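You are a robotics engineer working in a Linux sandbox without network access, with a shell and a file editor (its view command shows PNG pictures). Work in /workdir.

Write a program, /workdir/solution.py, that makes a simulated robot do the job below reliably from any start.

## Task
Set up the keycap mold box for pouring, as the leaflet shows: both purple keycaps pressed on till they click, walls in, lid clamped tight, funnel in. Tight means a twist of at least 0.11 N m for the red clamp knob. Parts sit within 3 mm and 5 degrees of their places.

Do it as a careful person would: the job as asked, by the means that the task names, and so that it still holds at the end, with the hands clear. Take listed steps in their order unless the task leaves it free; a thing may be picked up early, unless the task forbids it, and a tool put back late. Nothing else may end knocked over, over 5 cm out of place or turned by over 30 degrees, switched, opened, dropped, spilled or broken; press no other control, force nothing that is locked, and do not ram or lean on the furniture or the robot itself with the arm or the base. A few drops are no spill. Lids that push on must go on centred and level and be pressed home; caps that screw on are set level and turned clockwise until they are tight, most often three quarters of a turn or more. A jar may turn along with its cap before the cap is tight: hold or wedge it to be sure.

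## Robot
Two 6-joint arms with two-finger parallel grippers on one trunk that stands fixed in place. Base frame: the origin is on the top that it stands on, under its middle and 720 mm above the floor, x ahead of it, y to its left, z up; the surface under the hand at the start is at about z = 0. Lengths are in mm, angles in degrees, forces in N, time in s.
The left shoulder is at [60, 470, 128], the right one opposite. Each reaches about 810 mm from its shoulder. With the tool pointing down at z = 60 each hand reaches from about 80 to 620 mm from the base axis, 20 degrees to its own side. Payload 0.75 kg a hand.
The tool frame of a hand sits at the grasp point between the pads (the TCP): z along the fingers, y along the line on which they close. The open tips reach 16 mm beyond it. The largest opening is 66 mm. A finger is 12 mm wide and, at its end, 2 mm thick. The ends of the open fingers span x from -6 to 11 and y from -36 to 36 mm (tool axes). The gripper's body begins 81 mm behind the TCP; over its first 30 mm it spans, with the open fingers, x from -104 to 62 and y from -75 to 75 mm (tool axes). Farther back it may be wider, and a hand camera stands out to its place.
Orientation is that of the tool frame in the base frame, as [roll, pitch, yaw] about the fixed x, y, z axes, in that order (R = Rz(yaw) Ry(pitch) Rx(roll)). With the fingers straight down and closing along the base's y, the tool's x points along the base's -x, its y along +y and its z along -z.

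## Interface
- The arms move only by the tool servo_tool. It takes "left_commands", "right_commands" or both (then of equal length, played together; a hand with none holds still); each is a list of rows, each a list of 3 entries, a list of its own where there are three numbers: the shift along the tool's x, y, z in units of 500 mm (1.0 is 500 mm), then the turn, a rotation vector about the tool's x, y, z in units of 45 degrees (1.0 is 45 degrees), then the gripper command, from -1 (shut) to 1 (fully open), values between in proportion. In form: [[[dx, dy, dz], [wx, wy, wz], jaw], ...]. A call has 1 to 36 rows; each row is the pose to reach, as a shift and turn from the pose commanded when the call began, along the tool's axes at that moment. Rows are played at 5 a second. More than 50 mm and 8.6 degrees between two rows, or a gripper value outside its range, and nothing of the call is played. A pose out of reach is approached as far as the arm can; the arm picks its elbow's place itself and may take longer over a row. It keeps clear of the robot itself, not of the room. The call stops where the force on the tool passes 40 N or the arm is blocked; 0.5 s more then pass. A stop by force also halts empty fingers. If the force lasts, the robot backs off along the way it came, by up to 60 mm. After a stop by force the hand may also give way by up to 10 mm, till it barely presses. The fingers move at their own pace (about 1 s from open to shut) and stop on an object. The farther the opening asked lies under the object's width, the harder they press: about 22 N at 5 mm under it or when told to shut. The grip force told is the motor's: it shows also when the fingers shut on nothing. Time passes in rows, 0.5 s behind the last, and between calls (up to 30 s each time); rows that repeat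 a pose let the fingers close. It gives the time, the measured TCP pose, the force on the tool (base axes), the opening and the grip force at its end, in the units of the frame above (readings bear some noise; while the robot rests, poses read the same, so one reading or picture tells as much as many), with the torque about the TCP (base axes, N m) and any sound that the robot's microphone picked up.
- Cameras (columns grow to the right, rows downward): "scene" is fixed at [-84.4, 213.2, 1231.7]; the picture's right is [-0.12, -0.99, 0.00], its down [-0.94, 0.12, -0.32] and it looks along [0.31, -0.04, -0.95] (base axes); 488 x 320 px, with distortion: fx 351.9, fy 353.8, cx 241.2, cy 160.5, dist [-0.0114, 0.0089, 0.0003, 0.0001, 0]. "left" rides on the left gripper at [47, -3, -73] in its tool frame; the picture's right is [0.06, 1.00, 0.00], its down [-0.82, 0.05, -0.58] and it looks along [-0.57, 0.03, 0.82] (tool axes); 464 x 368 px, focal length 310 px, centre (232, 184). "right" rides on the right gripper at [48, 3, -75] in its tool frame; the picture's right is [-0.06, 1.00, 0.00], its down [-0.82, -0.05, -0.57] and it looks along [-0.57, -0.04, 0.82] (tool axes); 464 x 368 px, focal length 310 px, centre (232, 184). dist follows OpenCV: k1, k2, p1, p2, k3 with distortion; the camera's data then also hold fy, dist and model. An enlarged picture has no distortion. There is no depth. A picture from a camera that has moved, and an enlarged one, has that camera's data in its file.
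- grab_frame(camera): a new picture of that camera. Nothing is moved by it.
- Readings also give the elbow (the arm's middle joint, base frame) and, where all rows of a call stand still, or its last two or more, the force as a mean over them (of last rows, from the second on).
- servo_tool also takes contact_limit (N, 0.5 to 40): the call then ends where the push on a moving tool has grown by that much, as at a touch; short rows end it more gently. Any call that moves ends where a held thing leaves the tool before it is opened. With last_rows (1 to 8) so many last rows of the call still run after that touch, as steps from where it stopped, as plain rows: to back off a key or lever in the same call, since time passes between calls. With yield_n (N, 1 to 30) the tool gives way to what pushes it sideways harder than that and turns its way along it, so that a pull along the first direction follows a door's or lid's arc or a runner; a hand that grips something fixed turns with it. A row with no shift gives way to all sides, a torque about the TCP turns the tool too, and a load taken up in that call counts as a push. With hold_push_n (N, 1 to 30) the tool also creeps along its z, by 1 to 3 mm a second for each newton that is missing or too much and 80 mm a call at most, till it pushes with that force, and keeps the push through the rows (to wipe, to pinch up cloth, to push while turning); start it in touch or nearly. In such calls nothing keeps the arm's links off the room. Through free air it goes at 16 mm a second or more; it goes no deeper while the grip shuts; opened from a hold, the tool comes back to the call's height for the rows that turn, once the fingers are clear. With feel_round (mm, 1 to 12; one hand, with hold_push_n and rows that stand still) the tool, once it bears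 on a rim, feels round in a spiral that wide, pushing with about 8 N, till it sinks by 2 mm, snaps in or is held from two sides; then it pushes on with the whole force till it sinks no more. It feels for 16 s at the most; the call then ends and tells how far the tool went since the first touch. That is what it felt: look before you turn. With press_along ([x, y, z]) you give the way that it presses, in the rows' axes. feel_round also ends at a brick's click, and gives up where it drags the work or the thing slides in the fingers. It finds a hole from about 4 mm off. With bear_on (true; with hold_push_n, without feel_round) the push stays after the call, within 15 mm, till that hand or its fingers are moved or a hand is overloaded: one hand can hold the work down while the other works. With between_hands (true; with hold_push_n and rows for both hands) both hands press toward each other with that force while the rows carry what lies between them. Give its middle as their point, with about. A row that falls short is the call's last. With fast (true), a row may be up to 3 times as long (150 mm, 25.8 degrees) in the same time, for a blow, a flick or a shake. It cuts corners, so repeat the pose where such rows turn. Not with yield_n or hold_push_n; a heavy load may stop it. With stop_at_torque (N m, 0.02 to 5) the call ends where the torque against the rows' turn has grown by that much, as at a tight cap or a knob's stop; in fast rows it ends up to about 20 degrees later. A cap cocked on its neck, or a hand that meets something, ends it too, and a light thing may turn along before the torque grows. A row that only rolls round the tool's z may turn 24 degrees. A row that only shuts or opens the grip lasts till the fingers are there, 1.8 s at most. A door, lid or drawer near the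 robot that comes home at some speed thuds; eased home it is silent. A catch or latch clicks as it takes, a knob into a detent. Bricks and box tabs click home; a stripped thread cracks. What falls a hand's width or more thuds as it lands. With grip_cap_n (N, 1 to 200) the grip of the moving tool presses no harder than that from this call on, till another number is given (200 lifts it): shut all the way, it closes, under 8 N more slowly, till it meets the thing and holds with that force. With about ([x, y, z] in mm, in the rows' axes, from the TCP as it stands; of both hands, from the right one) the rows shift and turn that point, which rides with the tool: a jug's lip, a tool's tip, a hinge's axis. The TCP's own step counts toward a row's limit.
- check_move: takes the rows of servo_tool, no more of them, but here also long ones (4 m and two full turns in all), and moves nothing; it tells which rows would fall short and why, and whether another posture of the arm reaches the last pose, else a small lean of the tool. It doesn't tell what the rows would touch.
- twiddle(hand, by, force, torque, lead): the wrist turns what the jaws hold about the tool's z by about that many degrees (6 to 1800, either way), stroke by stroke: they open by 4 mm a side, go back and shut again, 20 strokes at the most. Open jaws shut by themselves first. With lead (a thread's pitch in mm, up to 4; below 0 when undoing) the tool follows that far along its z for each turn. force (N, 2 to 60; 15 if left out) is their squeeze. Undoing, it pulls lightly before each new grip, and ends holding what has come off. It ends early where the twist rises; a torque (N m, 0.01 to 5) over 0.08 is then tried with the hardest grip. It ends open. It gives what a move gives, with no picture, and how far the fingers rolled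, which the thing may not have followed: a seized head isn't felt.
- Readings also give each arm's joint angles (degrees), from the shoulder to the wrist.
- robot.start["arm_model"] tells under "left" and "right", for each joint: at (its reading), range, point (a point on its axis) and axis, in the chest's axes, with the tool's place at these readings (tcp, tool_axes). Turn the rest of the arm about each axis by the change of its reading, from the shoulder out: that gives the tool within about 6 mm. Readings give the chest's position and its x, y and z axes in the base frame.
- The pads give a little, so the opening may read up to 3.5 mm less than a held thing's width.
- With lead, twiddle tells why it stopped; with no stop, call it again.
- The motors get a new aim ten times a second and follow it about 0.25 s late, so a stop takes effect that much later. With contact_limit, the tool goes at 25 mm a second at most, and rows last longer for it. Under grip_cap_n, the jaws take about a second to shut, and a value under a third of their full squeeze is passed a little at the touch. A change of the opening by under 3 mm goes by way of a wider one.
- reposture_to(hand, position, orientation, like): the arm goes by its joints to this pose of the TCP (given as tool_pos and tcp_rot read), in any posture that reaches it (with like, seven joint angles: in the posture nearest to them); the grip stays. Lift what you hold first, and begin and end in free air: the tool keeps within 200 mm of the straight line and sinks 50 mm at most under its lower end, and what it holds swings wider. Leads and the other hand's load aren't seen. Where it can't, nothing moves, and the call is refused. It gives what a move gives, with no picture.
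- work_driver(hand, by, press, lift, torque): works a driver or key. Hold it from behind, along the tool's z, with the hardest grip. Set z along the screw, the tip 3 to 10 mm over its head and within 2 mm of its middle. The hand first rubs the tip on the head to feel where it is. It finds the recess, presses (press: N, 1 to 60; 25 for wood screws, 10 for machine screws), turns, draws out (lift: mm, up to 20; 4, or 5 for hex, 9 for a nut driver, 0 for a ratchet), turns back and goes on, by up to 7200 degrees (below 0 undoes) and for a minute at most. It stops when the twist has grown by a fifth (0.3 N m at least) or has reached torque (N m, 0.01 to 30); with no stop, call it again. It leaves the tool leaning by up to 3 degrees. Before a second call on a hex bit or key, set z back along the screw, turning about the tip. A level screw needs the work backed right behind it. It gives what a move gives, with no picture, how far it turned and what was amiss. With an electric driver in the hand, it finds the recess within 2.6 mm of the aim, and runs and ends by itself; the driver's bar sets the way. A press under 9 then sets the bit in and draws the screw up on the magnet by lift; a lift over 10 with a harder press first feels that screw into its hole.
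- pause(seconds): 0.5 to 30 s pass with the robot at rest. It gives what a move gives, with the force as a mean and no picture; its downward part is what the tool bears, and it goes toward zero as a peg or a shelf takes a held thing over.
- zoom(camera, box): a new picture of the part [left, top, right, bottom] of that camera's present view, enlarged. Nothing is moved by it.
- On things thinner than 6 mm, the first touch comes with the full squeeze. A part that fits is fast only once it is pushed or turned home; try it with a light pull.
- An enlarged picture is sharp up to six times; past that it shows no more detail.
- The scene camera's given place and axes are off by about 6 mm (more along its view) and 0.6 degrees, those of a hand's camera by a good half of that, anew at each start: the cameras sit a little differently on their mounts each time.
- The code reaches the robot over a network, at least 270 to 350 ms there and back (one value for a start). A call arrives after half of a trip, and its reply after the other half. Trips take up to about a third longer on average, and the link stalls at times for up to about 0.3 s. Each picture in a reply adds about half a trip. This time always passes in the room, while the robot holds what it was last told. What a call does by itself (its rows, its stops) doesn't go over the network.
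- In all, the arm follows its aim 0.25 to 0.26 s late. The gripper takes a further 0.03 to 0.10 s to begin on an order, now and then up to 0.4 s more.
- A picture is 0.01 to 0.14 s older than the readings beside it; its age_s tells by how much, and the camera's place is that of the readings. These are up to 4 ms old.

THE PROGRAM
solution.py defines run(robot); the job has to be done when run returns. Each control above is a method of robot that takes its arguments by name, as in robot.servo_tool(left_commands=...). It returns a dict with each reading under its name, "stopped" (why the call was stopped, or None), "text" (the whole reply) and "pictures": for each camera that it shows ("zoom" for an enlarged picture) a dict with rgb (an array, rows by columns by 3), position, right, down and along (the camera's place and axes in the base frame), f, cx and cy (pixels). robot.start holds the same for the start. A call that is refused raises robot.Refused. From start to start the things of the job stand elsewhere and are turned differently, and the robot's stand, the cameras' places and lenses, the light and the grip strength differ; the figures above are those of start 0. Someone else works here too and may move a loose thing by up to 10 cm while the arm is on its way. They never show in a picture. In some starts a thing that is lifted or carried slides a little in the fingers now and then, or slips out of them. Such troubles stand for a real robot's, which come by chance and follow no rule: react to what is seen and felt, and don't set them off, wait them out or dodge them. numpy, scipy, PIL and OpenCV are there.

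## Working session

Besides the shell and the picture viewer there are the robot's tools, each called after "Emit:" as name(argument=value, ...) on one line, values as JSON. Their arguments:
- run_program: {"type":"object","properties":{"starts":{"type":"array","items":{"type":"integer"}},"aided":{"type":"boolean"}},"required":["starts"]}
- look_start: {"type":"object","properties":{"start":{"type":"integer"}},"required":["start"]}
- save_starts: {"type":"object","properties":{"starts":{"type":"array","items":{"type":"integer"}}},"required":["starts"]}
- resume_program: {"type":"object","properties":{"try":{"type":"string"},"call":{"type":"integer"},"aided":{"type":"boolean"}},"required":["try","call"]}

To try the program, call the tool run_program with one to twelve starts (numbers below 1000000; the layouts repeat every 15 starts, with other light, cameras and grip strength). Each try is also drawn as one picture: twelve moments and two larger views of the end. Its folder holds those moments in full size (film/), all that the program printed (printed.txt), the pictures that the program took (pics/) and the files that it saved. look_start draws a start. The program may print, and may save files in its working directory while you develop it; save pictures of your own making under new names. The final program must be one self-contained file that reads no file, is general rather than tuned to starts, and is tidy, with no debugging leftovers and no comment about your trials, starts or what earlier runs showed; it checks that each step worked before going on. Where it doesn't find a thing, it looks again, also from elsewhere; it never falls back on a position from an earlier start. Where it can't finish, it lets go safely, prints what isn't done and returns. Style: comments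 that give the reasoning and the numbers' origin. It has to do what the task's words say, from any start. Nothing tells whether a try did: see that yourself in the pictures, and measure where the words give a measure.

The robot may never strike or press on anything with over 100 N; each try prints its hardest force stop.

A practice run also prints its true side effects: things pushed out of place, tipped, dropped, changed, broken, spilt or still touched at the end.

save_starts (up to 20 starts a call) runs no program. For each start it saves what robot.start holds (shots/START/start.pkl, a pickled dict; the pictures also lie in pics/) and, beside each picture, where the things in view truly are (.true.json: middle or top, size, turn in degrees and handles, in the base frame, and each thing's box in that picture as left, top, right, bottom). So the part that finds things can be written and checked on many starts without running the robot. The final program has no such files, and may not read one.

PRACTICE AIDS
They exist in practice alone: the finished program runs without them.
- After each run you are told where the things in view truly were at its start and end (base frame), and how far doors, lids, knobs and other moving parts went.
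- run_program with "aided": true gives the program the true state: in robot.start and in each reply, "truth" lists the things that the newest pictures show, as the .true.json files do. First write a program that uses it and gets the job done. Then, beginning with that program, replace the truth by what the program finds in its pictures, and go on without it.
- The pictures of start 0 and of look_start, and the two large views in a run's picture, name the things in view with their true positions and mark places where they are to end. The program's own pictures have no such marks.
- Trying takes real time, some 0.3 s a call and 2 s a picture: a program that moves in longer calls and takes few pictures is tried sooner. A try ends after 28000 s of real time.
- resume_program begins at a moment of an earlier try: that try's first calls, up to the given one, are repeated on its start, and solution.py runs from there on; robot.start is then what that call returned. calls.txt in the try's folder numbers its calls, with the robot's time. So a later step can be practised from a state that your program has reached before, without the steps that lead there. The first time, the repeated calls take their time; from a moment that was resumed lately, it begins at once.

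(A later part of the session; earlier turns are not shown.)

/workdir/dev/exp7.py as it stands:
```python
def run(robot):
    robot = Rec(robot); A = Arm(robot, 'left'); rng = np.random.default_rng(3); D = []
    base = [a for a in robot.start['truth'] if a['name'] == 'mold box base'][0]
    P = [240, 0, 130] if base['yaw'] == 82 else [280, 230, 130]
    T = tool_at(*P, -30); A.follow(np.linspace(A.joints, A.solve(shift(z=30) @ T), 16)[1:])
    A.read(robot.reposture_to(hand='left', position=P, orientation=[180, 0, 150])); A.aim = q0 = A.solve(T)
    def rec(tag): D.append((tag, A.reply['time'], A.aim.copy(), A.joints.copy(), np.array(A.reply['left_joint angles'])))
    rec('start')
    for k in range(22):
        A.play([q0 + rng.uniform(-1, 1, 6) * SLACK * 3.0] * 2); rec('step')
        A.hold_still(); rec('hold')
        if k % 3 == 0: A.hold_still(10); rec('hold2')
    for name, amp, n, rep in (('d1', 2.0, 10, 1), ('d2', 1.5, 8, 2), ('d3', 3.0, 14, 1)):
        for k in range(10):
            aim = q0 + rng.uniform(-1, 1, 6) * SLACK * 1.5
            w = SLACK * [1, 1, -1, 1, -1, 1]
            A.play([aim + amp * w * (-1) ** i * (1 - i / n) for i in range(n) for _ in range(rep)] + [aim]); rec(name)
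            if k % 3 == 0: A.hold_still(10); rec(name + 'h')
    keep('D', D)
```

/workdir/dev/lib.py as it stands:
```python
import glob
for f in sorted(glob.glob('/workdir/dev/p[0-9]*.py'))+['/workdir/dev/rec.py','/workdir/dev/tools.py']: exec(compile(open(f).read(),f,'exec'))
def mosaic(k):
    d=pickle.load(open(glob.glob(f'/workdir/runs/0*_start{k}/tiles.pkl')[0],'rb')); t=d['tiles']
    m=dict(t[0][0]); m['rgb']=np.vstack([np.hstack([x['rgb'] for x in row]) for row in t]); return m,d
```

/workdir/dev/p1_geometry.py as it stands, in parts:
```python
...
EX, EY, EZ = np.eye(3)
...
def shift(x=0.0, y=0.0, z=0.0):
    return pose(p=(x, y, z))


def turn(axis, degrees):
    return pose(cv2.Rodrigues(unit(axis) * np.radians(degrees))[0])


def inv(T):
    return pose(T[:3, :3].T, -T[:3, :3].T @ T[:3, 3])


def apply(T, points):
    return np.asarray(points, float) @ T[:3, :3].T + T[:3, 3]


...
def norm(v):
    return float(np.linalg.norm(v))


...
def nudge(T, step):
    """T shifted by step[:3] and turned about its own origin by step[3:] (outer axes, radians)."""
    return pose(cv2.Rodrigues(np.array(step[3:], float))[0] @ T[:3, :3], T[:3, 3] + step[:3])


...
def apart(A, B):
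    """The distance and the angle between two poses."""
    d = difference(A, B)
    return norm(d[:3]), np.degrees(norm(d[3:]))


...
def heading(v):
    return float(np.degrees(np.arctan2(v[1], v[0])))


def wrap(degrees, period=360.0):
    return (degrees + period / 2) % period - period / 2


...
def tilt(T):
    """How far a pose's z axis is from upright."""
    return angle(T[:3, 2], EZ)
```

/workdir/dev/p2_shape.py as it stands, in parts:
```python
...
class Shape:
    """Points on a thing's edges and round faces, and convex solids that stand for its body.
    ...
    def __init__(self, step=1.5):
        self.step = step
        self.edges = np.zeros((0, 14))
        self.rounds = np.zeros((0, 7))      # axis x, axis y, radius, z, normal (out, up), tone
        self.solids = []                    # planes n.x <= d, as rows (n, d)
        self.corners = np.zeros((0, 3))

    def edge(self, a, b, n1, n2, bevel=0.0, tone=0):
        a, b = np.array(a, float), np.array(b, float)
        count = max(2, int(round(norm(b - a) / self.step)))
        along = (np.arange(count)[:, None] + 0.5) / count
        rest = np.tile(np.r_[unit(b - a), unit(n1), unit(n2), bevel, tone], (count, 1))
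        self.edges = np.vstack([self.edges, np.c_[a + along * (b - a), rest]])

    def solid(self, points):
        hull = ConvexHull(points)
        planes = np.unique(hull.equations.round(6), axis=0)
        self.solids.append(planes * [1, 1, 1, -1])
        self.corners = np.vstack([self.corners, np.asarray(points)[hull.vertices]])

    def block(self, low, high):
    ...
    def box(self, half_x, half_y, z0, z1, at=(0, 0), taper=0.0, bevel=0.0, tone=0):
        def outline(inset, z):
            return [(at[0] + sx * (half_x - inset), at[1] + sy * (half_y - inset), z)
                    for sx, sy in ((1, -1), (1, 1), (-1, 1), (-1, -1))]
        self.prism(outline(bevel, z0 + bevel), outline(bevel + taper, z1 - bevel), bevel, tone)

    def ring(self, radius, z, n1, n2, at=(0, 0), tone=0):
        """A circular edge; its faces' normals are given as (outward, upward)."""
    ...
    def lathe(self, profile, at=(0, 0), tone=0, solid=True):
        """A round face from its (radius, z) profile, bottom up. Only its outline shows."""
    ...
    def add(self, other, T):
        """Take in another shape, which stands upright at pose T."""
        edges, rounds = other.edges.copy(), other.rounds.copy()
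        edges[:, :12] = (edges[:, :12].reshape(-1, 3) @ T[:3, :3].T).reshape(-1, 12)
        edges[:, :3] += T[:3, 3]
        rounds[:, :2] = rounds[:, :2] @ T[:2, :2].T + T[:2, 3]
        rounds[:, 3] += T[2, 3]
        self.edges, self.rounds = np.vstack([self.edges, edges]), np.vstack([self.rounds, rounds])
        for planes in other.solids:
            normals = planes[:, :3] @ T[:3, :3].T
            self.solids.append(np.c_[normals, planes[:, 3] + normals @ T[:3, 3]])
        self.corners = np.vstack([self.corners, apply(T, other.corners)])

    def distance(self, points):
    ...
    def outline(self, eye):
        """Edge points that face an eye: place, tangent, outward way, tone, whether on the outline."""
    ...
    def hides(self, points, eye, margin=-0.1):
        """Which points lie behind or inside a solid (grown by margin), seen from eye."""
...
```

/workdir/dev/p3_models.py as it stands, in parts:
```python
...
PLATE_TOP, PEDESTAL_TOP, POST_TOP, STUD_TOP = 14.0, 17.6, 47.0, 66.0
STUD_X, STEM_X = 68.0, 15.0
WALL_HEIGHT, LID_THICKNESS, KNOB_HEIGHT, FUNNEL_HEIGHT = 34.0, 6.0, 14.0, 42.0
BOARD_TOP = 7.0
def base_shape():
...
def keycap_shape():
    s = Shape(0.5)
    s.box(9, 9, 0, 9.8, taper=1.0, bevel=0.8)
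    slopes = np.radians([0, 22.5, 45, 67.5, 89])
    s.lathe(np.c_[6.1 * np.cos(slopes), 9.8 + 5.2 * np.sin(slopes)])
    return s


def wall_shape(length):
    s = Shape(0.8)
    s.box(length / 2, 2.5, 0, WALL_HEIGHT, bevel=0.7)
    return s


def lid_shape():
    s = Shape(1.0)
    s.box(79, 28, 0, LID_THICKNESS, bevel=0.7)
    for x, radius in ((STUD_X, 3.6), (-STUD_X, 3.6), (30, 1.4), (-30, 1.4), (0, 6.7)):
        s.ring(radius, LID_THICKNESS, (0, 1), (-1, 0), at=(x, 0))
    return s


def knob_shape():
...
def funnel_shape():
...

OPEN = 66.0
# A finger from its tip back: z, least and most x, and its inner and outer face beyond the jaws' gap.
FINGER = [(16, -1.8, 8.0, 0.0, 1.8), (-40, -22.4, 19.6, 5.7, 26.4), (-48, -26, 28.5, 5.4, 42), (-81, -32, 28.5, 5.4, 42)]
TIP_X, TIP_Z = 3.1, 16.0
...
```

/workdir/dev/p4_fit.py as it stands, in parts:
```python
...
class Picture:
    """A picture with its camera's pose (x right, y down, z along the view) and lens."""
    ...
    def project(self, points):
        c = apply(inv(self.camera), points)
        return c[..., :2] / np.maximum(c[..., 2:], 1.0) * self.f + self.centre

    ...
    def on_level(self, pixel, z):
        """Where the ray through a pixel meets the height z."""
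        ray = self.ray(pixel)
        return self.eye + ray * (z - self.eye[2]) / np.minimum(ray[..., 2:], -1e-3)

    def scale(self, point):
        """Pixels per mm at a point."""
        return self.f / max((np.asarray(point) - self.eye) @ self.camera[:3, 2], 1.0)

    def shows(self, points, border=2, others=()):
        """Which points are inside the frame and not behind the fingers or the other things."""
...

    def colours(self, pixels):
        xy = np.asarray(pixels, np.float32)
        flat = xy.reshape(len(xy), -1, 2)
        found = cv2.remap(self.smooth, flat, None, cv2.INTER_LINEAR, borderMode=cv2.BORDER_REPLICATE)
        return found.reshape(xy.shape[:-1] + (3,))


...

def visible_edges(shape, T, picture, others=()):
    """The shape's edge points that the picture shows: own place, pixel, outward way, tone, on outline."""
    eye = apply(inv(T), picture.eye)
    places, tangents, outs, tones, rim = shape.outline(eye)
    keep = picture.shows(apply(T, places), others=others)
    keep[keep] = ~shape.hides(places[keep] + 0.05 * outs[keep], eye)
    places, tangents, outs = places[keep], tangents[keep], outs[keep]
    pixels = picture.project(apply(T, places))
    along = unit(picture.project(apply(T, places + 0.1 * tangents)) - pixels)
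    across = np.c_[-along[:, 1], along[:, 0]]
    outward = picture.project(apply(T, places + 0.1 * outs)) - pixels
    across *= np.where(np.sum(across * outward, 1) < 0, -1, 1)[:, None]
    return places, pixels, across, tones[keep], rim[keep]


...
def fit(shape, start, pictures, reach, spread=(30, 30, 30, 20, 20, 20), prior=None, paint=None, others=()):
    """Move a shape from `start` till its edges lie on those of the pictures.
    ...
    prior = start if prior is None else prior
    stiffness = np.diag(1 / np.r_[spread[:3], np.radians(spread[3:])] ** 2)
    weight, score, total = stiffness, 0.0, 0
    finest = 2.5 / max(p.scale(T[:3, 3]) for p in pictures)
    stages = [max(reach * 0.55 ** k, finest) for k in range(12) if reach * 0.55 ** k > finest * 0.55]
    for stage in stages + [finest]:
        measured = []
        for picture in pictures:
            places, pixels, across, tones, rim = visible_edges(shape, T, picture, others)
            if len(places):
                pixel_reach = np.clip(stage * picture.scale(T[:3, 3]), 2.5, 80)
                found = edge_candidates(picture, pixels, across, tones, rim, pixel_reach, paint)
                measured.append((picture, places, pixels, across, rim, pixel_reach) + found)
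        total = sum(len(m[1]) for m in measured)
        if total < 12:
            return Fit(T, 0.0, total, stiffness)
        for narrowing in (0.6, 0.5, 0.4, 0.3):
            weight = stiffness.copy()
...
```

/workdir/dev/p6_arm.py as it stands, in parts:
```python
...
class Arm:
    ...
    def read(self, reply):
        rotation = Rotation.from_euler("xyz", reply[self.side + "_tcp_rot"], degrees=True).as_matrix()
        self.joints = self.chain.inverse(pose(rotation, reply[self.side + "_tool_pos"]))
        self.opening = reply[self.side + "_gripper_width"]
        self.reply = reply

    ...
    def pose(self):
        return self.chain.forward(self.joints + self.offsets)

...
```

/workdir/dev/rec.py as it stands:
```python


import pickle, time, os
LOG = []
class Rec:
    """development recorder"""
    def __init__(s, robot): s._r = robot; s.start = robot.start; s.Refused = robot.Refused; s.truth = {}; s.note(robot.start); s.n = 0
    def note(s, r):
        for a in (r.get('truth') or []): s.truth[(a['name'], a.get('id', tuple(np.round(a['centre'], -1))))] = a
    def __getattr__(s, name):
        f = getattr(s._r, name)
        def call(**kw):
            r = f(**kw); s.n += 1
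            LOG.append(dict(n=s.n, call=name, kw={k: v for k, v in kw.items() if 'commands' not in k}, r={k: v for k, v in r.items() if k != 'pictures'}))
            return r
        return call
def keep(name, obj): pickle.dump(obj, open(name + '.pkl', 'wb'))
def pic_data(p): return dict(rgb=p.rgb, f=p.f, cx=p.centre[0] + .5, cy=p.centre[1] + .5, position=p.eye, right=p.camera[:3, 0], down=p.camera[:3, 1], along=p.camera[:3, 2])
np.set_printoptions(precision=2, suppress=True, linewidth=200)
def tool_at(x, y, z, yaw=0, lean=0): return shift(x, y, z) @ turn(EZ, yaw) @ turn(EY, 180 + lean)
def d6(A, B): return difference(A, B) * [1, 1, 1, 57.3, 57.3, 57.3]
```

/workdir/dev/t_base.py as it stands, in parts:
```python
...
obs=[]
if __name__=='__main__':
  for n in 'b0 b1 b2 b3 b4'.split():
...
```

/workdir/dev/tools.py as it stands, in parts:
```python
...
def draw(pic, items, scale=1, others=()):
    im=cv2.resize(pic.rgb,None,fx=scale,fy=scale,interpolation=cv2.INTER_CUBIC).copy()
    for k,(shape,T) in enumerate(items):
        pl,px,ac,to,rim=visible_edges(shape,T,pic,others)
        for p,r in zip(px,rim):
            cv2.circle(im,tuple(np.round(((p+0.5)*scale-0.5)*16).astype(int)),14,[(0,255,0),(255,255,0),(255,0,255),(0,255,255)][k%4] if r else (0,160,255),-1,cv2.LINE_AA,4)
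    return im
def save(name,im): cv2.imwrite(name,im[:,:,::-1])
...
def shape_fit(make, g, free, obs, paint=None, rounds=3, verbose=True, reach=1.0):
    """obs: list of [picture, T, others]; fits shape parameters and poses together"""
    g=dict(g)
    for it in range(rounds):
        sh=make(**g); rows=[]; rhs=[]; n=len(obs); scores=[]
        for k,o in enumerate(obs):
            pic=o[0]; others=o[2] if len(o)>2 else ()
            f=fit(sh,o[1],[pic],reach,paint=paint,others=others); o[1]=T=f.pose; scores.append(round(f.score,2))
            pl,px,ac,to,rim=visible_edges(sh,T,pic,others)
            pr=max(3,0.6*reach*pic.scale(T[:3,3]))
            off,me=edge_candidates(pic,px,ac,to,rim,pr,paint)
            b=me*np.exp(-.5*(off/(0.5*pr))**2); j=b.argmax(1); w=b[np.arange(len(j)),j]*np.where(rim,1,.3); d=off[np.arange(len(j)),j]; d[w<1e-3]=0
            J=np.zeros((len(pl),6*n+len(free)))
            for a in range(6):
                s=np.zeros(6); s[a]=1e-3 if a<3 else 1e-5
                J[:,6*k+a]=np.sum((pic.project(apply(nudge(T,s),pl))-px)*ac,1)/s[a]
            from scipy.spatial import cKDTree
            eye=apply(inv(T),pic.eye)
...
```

View /workdir/pics/r.png

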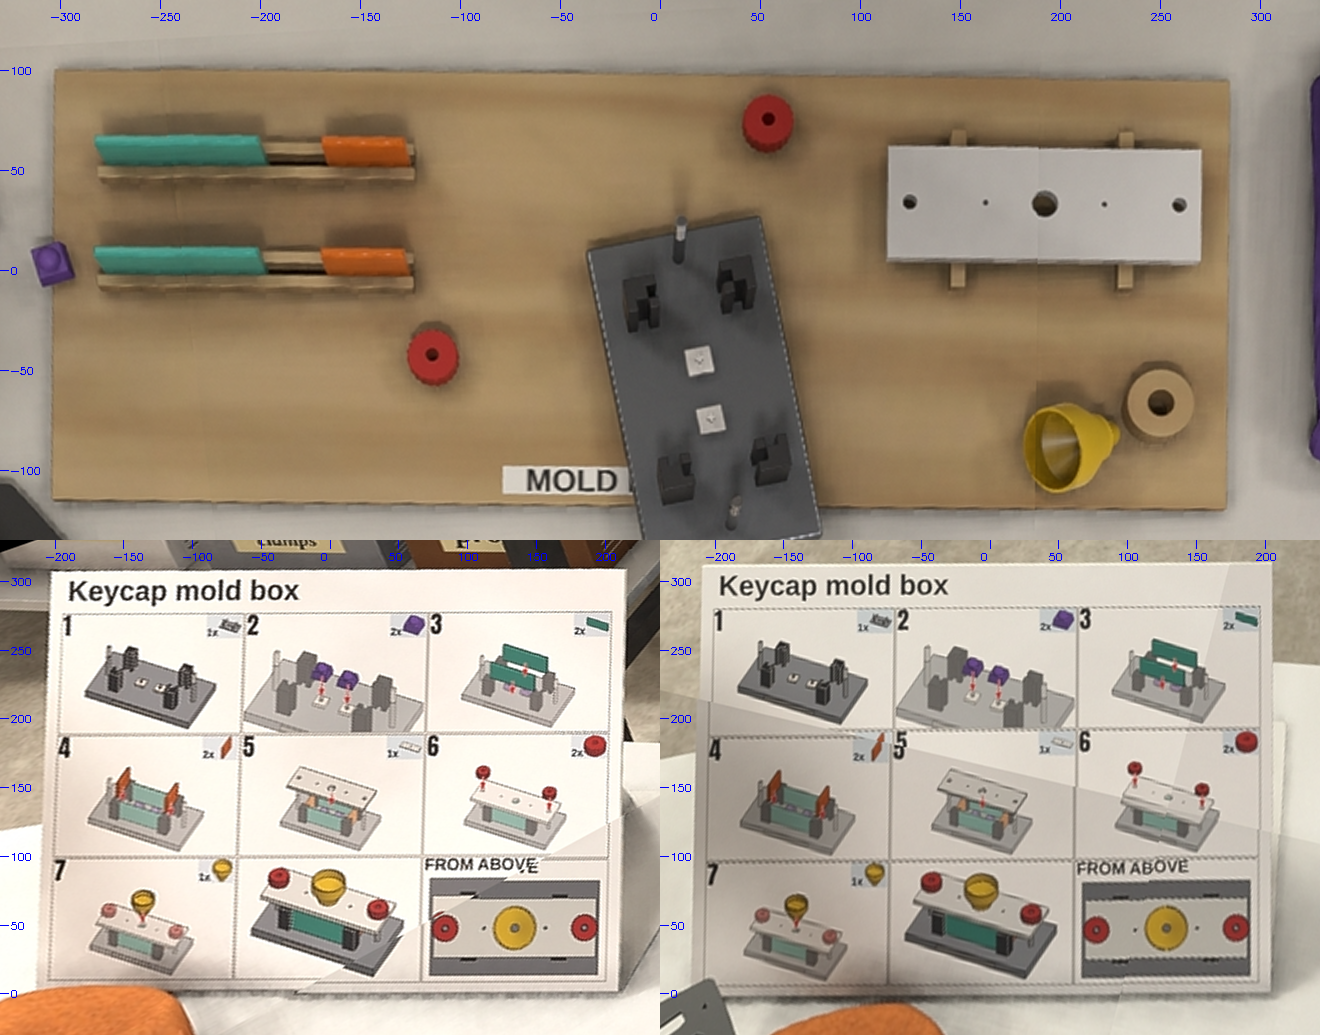

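```bash
cd /workdir; python3 - <<'E'
s=open('dev/p2_shape.py').read()
s=s.replace('''        self.corners = np.zeros((0, 3))
''','''        self.hulls = []                     # the corners of each solid
''').replace('''        self.corners = np.vstack([self.corners, np.asarray(points)[hull.vertices]])
''','''        self.hulls.append(np.asarray(points, float)[hull.vertices])

    @property
    def corners(self):
        return np.vstack(self.hulls)
''').replace('''        self.corners = np.vstack([self.corners, apply(T, other.corners)])
''','''        self.hulls += [apply(T, hull) for hull in other.hulls]
''')
open('dev/p2_shape.py','w').write(s)
s=open('dev/p4_fit.py').read()
s=s.replace('''def visible_edges(shape, T, picture, others=()):
    """The shape's edge points that the picture shows: own place, pixel, outward way, tone, on outline."""
''','''Paint = collections.namedtuple("Paint", "hue span saturation")


def paint_score(colours, paint):
    """From 0 to 1, how well colours match a paint. Brightness is left out, as the light differs."""
    red, green, blue = np.moveaxis(np.asarray(colours, np.float32), -1, 0)
    high, low = np.maximum(np.maximum(red, green), blue), np.minimum(np.minimum(red, green), blue)
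    hue = np.degrees(np.arctan2(3 ** 0.5 * (green - blue), 2 * red - green - blue))
    return (np.clip(2 - np.abs(wrap(hue - paint.hue)) / paint.span, 0, 1)
            * np.clip(((high - low) / (high + 10) - paint.saturation) / 0.15 + 0.5, 0, 1))


def visible_edges(shape, T, picture, others=(), plain=False):
    """The shape's edge points that the picture shows: own place, pixel, outward way, tone, on outline.

    On a thing of one plain colour, an edge with more of the thing behind it counts as an inner one.
    """
''').replace('''    places, tangents, outs = places[keep], tangents[keep], outs[keep]
''','''    places, tangents, outs, tones, rim = places[keep], tangents[keep], outs[keep], tones[keep], rim[keep]
    if plain:
        rim = rim & ~shape.hides(2 * (places + 0.6 * outs) - eye, eye)
''').replace("return places, pixels, across, tones[keep], rim[keep]","return places, pixels, across, tones, rim").replace("= visible_edges(shape, T, picture, others)\n","= visible_edges(shape, T, picture, others, paint is not None)\n")
s=s.replace('''    def colours(self, pixels):''','''    def silhouette(self, things, window=None):
        """Which pixels the solids of these (shape, pose) cover, in a window (left, top, right, bottom)."""
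        left, top, right, bottom = (0, 0, *self.size) if window is None else window
        mask = np.zeros((bottom - top, right - left), np.uint8)
        for shape, T in things:
            for hull in shape.hulls:
                pixels = np.clip(self.project(apply(T, hull)) - (left, top), -3e4, 3e4)
                cv2.fillConvexPoly(mask, cv2.convexHull(np.round(8 * pixels).astype(np.int32)), 1, shift=3)
        return mask > 0

    def colours(self, pixels):''')
open('dev/p4_fit.py','w').write(s)
s=open('dev/tools.py').read()
s=s.replace("pl,px,ac,to,rim=visible_edges(sh,T,pic,others)\n            pr","pl,px,ac,to,rim=visible_edges(sh,T,pic,others,paint is not None)\n            pr")
open('dev/tools.py','w').write(s)
s=open('dev/p3_models.py').read()
s=s.replace('''OPEN = 66.0
''','''def board_shape():
    """The kit's board, with the walls' two racks, the lid's two rails and the funnel's ring."""
    s = Shape(3.0)
    s.box(300, 110, 0, BOARD_TOP)
    for y in (5, 60):
        for side in (1, -1):
            s.box(81, 3.5, BOARD_TOP, 17, at=(-197, y + 6.5 * side))
    for x in (161, 245):
        s.box(4, 40, BOARD_TOP, 15, at=(x, 40))
    s.lathe([(17, BOARD_TOP), (17, 21)], at=(263, -60))
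    s.ring(17, 21, (1, 0), (0, 1), at=(263, -60))
    return s


def leaflet_shape():
    """A sheet that leans back on its stand, facing -y: its outline, its grid and its dark last panel."""
    s = Shape(4.0)
    face = shift(y=-96) @ turn(EX, 62)
    strokes = [((x, 0), (x, 302)) for x in (-210, 210)] + [((-210, y), (210, y)) for y in (0, 302)]
    strokes += [((x, 9), (x, 275)) for x in (-201, -67, 67, 201)] + [((-201, y), (201, y)) for y in (9, 98, 186, 275)]
    strokes += [((x, 12), (x, 82)) for x in (73, 196)] + [((73, y), (196, y)) for y in (12, 82)]
    for a, b in strokes:
        s.edge(apply(face, (*a, 0)), apply(face, (*b, 0)), face[:3, 2], face[:3, 2])
    s.solid(np.array([(x, y, z) for x in (-210, 210) for y, z in ((-95, 0), (47, 266), (97, 0))], float))
    return s


def trunk_shape():
    """The robot's mast and the feet of its arms, in the base frame and with some room to spare."""
    s = Shape()
    s.lathe([(50, 0), (50, 110)])
    s.lathe([(40, 110), (40, 900)])
    for y in (470, -470):
        s.lathe([(105, 0), (105, 18)], at=(60, y))
        s.lathe([(76, 18), (76, 190)], at=(60, y))
    return s


OPEN = 66.0
''')
s+='''

def grasp(point, closing, approach, bite):
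    """The tool's pose for a grasp whose fingertips end `bite` beyond a point."""
    axes = np.c_[np.cross(closing, approach), closing, approach]
    return pose(axes, point) @ shift(-TIP_X, 0, bite - TIP_Z)
'''
open('dev/p3_models.py','w').write(s)
E
cat > dev/p4b_find.py <<'E'
def edge_maps(picture, blur):
    """For eight directions, where the picture has a clear edge across that direction, give or take `blur` px."""
    image = cv2.GaussianBlur(picture.smooth, (0, 0), max(0.25 * blur, 0.3))
    dx, dy = (cv2.Sobel(image, cv2.CV_32F, a, 1 - a, scale=1 / 8) for a in (1, 0))
    xx, xy, yy = (dx * dx).sum(2), (dx * dy).sum(2), (dy * dy).sum(2)
    direction = 0.5 * np.arctan2(2 * xy, xx - yy)
    contrast = np.sqrt(xx + yy) / (25 + image.mean(2)) * np.hypot(1, 0.3 * blur)
    merit = np.clip((contrast - 0.008) / 0.04, 0, 1)
    merit[cv2.dilate(picture.silhouette(picture.blockers).astype(np.uint8), np.ones((9, 9))) > 0] = 0
    size = 2 * int(0.6 * blur) + 1
    maps = []
    for k in range(8):
        near = cv2.dilate(merit * np.cos(direction - np.float32(k * np.pi / 8)) ** 16, np.ones((size, size)))
        near = cv2.GaussianBlur(near, (0, 0), 0.4 * blur)
        # In a cluttered part of the picture there are edges everywhere, so they tell less.
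        maps.append(near - 0.6 * cv2.blur(near, (6 * size + 1,) * 2))
    return np.pad(np.array(maps), ((0, 0), (1, 1), (1, 1)))


def search(shape, picture, around, span, turns, step, others=(), tries=5):
    """Find a shape that stands up to `span` (x, y) from a pose, turned by one of `turns` about the vertical."""
    centre = around[:3, 3]
    grid = np.array([(x, y, 0) for x in np.arange(-span[0], span[0] + 1, step)
                     for y in np.arange(-span[1], span[1] + 1, step)])
    maps = edge_maps(picture, max(step * picture.scale(centre), 2.0))
    moved = (grid @ picture.camera[:3, :3]).astype(np.float32)
    guesses = []
    for degrees in turns:
        T = nudge(around, np.r_[0, 0, 0, 0, 0, np.radians(degrees)])
        eye = apply(inv(T), picture.eye)
        places, tangents, outs, _, rim = shape.outline(eye)
        keep = np.flatnonzero(~shape.hides(places + 0.05 * outs, eye) & (rim | (rim.mean() < 0.2)))
        keep = keep[::1 + len(keep) // 130]
        points = apply(T, places[keep])
        along = picture.project(apply(T, places[keep] + tangents[keep])) - picture.project(points)
        bins = np.round(np.arctan2(along[:, 0], -along[:, 1]) * 8 / np.pi).astype(int) % 8
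        c = apply(inv(picture.camera), points).astype(np.float32)[None] + moved[:, None]
        pixels = c[..., :2] * (picture.f / np.maximum(c[..., 2:], 1)) + (picture.centre + 1.5).astype(np.float32)
        pixels = np.clip(pixels, 0, picture.size + 1).astype(np.int32)
        scores = maps[bins, pixels[..., 1], pixels[..., 0]].mean(1)
        guesses += [(scores[i], shift(*grid[i]) @ T) for i in np.argsort(-scores)[:20]]
    starts = []
    for _, T in sorted(guesses, key=lambda guess: -guess[0]):
        if len(starts) < tries and all(apart(T, other)[0] > 2.5 * step or apart(T, other)[1] > 12 for other in starts):
            starts.append(T)
    fits = [fit(shape, T, [picture], 1.5 * step, spread=(15, 15, 8, 3, 3, 6), others=others) for T in starts]
    return max(fits, key=lambda found: found.score * found.count ** 0.25)


def on_ray(kind, attitude, picture, pixel, level):
    """The pose of a part that rests in this attitude at a level, with its middle seen at a pixel."""
    corners = apply(attitude, kind.shape.corners)
    middle = apply(attitude, kind.middle)
    return shift(*(picture.on_level(pixel, level + middle[2] - corners[:, 2].min()) - middle)) @ attitude


def spot(kind, picture, others=(), level=BOARD_TOP / 2, allowed=lambda point: True):
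    """Find the parts of one kind by their colour and shape. Gives a list of fits."""
    free = ~picture.silhouette(picture.blockers)
    mask = ((paint_score(picture.smooth, kind.paint) > 0.5) & free).astype(np.uint8)
    count, labels, boxes, centres = cv2.connectedComponentsWithStats(cv2.morphologyEx(mask, cv2.MORPH_OPEN, np.ones((2, 2))))
    found = []
    for label in range(1, count):
        left, top, width, height, area = boxes[label]
        point = picture.on_level(centres[label], level + 10)
        size = kind.radius * picture.scale(point)
        # A blob far too large is a T-shirt, one far too small a speck or a glint.
        if not (0.1 * size ** 2 < area < 6 * size ** 2 and 0.6 * size < max(width, height) < 3.5 * size and allowed(point)):
            continue
        window = np.clip([left - size, top - size, left + width + size, top + height + size],
                         0, np.tile(picture.size, 2)).astype(int)
        crop = np.s_[window[1]:window[3], window[0]:window[2]]
        blob = labels[crop] == label
        blob = cv2.morphologyEx(blob.astype(np.uint8), cv2.MORPH_CLOSE, np.ones((1 + int(size / 2),) * 2)) > 0

        def overlap(T):
            covered = picture.silhouette([(kind.shape, T)], window) & free[crop]
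            return (covered & blob).sum() / (covered | blob).sum()

        starts = []
        for rest in kind.rests:
            poses = [on_ray(kind, turn(EZ, yaw) @ rest.attitude, picture, centres[label], level) for yaw in rest.yaws]
            starts += sorted(((overlap(T), T) for T in poses), key=lambda start: -start[0])[:2]
        starts.sort(key=lambda start: -start[0])
        fits = [fit(kind.shape, T, [picture], 0.15 * kind.radius + 1.5, spread=(10, 10, 5, 10, 10, 15),
                    paint=kind.paint, others=others) for share, T in starts[:5] if share > 0.7 * starts[0][0] > 0.25]
        fits = [one._replace(score=one.score * overlap(one.pose)) for one in fits]
        if fits:
            found.append(max(fits, key=lambda one: one.score))
    return found
E
cat > dev/p4a_kinds.py <<'E'
Rest = collections.namedtuple("Rest", "attitude yaws")      # a way to lie, and the turns that look different


class Kind:
    """A kind of part: how it looks, how it may lie, and where it goes on the base."""

    def __init__(self, name, shape, paint, rests, places):
        self.name, self.shape, self.paint, self.places = name, shape, paint, places
        self.rests = [Rest(attitude, range(0, period, 15)) for attitude, period in rests]
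        corners = shape.corners
        self.middle = (corners.min(0) + corners.max(0)) / 2
        self.radius = np.linalg.norm(corners - self.middle, axis=1).max()


UPRIGHT = np.eye(4)
KEYCAP = Kind("keycap", keycap_shape(), Paint(272, 18, 0.22), [(UPRIGHT, 90)],
              [shift(x, 0, PEDESTAL_TOP) for x in (STEM_X, -STEM_X)])
LONG_WALL = Kind("long wall", wall_shape(81), Paint(163, 16, 0.22), [(UPRIGHT, 180)],
                 [shift(0, y, PLATE_TOP) for y in (24, -24)])
SHORT_WALL = Kind("short wall", wall_shape(41), Paint(22, 5.5, 0.58), [(UPRIGHT, 180)],
                  [shift(x, 0, PLATE_TOP) @ turn(EZ, 90) for x in (44, -44)])
LID = Kind("lid", lid_shape(), None, [(UPRIGHT, 180)], [shift(z=PLATE_TOP + WALL_HEIGHT)])
KNOB = Kind("knob", knob_shape(), Paint(2, 7, 0.38), [(UPRIGHT, 1)],
            [shift(x, 0, PLATE_TOP + WALL_HEIGHT + LID_THICKNESS) for x in (STUD_X, -STUD_X)])
FUNNEL = Kind("funnel", funnel_shape(), Paint(44, 7, 0.58), [(UPRIGHT, 1), (turn(EX, 63), 360)],
              [shift(z=PLATE_TOP + WALL_HEIGHT + LID_THICKNESS - 11)])
E
cat > dev/t_survey.py <<'E'
exec(open('/workdir/dev/lib.py').read())
def stitch(tiles, scene):
    f=3*scene['f']; c=3*np.array([scene['cx'],scene['cy']]); H,W=3*np.array(scene['rgb'].shape[:2]); canvas=np.zeros((H,W,3),np.float32); cover=np.zeros((H,W,1),np.float32)
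    coarse=cv2.resize(scene['rgb'],(W,H))
    for t in sum(tiles,[]):
        s=f/t['f']; M=np.array([[s,0,c[0]-.5-s*(t['cx']-.5)],[0,s,c[1]-.5-s*(t['cy']-.5)]])
        im=cv2.warpAffine(t['rgb'],M,(W,H),flags=cv2.INTER_CUBIC,borderMode=cv2.BORDER_REPLICATE); m=cv2.dilate(cv2.warpAffine(np.ones(t['rgb'].shape[:2],np.uint8),M,(W,H)),np.ones((9,9)))>0
        m&=cover[...,0]==0
        canvas[m]=im[m]*np.median((coarse[m].sum(1)+1.)/(im[m].sum(1)+1.)); cover[m]=1
    return dict(scene,rgb=np.clip(canvas,0,255).astype(np.uint8),f=f,cx=c[0],cy=c[1])
NAMES={'base':'mold box base','lid':'white mold lid','board':'mold box kit board','leaflet':'leaflet','keycap':'purple master keycap','long wall':'long mold wall','short wall':'short mold wall','knob':'red clamp knob','funnel':'yellow pouring funnel'}
def rep(n,f,d,mid=0):
    p=apply(f.pose,[0,0,mid]); t=[a for a in d['truth'] if a['name']==NAMES[n]]; a=min(t,key=lambda a:norm(p[:2]-a['centre'][:2])) if t else None
    return '%s %.2f %s'%(n,f.score,(np.r_[p[:2]-a['centre'][:2],wrap(heading(f.pose[:2,0])-a['yaw'],180) if n in('base','lid','board','leaflet','long wall') else tilt(f.pose)-a['tilt']]).round().astype(int).tolist() if a else p.round().tolist())
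if __name__=='__main__':
  for k in map(int,sys.argv[1:]):
    m,d=mosaic(k); P=Picture(stitch(d['tiles'],d['scene'])); t0=time.time(); out=[]
    lf=search(leaflet_shape(),P,shift(520,480,0)@turn(EZ,-90),(140,220),range(-30,31,3),7); out.append(rep('leaflet',lf,d))
    bd=search(board_shape(),P,shift(270,110,0)@turn(EZ,-90),(140,220),range(-20,21,2),7); out.append(rep('board',bd,d))
    bs=search(base_shape(),P,shift(250,80,5),(220,300),range(0,180,6),5); out.append(rep('base',bs,d))
    ld=search(LID.shape,P,bd.pose@shift(203,40,15),(120,120),range(-90,90,5),5); out.append(rep('lid',ld,d))
    out.append('%.1fs'%(time.time()-t0)); items=[(leaflet_shape(),lf.pose),(board_shape(),bd.pose),(base_shape(),bs.pose),(LID.shape,ld.pose)]
    L=leaflet_shape()
    for K in(KEYCAP,LONG_WALL,SHORT_WALL,KNOB,FUNNEL):
        for f in spot(K,P,others=items[1:3],allowed=lambda p:-50<p[0]<620 and -450<p[1]<700 and P.shows(p,others=items[:1])[0]): out.append(rep(K.name,f,d,K.middle[2])); items.append((K.shape,f.pose))
    print(k,'; '.join(out),'%.1fs'%(time.time()-t0)); save(f'pics/s{k}.png',draw(P,items))
E
python3 dev/t_survey.py 0 1 2 3 4 5 6 7
```

```text
0 leaflet 0.83 [5, 8, 1]; board 0.71 [7, 5, 0]; base 0.82 [8, 3, 1]; lid 0.98 [12, 2, 0]; 22.1s; keycap 0.52 [5, 5, 6]; keycap 0.51 [7, 3, 11]; keycap 0.34 [-135, -519, 35]; long wall 0.57 [2, 4, 0]; long wall 0.50 [2, 3, 0]; short wall 0.56 [4, 3, 8]; short wall 0.75 [6, 4, 2]; knob 0.62 [7, 5, 2]; knob 0.49 [2, 2, -29]; funnel 0.61 [12, 7, 14] 24.0s
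1 leaflet 0.80 [8, 5, 0]; board 0.75 [278.0, 149.0, 7.0]; base 0.88 [5, 3, 0]; lid 1.00 [9, 1, 0]; 23.2s; keycap 0.50 [6, 3, 21]; keycap 0.15 [10, -1, 1]; long wall 0.48 [5, 3, 1]; long wall 0.55 [7, 4, 0]; short wall 0.74 [7, 3, 3]; short wall 0.76 [7, 3, 3]; knob 0.67 [8, 3, 4]; knob 0.70 [7, 2, 1]; funnel 0.74 [10, 3, 4] 24.8s
2 leaflet 0.87 [-5, -11, 0]; board 0.69 [3, -3, 0]; base 0.72 [1, -5, 0]; lid 0.90 [-5, -8, -1]; 20.8s; keycap 0.70 [-8, -13, 1]; keycap 0.12 [-23, -501, 3]; long wall 0.54 [0, -7, 0]; long wall 0.57 [0, -7, 0]; long wall 0.35 [134, -645, -43]; long wall 0.14 [139, -755, 69]; short wall 0.33 [-71, 364, 22]; short wall 0.54 [-1, -8, 3]; short wall 0.66 [2, -5, 4]; knob 0.61 [-5, -10, 11]; knob 0.71 [-1, -8, 1]; funnel 0.58 [-12, 1, 6] 23.2s
3 leaflet 0.92 [20, 7, 0]; board 0.71 [13, 3, 0]; base 0.87 [15, 3, 0]; lid 0.95 [16, 2, -1]; 22.3s; keycap 0.73 [15, 4, 2]; keycap 0.68 [15, 4, 3]; long wall 0.39 [15, 3, 1]; long wall 0.53 [14, 3, 0]; short wall 0.14 [-3, 359, 19]; short wall 0.65 [16, 3, 5]; short wall 0.63 [14, 3, 8]; knob 0.75 [17, 1, 1]; knob 0.72 [14, 4, 9]; funnel 0.64 [13, 3, 0] 24.3s
4 leaflet 0.83 [-15, -3, 0]; board 0.74 [-10, -2, 0]; base 0.74 [-9, -2, 0]; lid 0.86 [3, 10, 1]; 21.6s; keycap 0.77 [-8, 1, 4]; keycap 0.82 [-8, 2, 1]; keycap 0.35 [-138, -561, 5]; long wall 0.50 [-9, 1, 1]; long wall 0.59 [-9, 1, 0]; short wall 0.17 [-17, 366, 28]; short wall 0.51 [-11, -3, 2]; short wall 0.51 [-10, -1, 2]; knob 0.68 [-8, 1, 5]; knob 0.80 [-5, 1, 10]; funnel 0.42 [-2, 17, 66] 23.5s
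5 leaflet 0.83 [7, 13, 1]; board 0.72 [1, 2, 0]; base 0.79 [6, 4, 1]; lid 0.93 [3, 3, 0]; 23.4s; keycap 0.71 [0, 1, 3]; keycap 0.59 [0, 0, -6]; keycap 0.13 [96, -805, -15]; long wall 0.52 [2, 5, 1]; long wall 0.55 [2, 5, 1]; short wall 0.51 [2, 3, 5]; short wall 0.58 [1, 2, 5]; knob 0.69 [4, 6, 0]; knob 0.75 [2, 4, 3]; funnel 0.45 [16, 25, 64] 25.2s
6 leaflet 0.83 [5, -20, 0]; board 0.67 [231.0, 188.0, -6.0]; base 0.91 [5, -18, 0]; lid 1.00 [3, -19, -1]; 20.6s; keycap 0.55 [0, -21, 11]; keycap 0.59 [0, -22, 15]; keycap 0.12 [-123, -432, 10]; keycap 0.26 [-228, -459, 7]; keycap 0.27 [-256, -430, 21]; long wall 0.42 [0, -22, 1]; long wall 0.55 [2, -20, 0]; short wall 0.61 [2, -19, 1]; short wall 0.72 [2, -18, 4]; knob 0.62 [2, -19, 8]; knob 0.75 [0, -17, 7]; funnel 0.53 [-3, -18, 16] 22.3s
7 leaflet 0.92 [7, 15, 0]; board 0.73 [2, 11, 0]; base 0.84 [3, 11, 0]; lid 0.93 [4, 10, -1]; 18.3s; keycap 0.65 [-3, 8, 4]; keycap 0.61 [-1, 9, 4]; keycap 0.26 [-80, -709, 19]; long wall 0.54 [-6, 8, -2]; long wall 0.30 [-6, 7, -2]; short wall 0.12 [-8, 365, 5]; short wall 0.66 [-2, 10, 6]; short wall 0.71 [-1, 10, 2]; knob 0.82 [-4, 11, 9]; knob 0.84 [-2, 9, 11]; funnel 0.46 [-1, 27, 9] 20.0s
```

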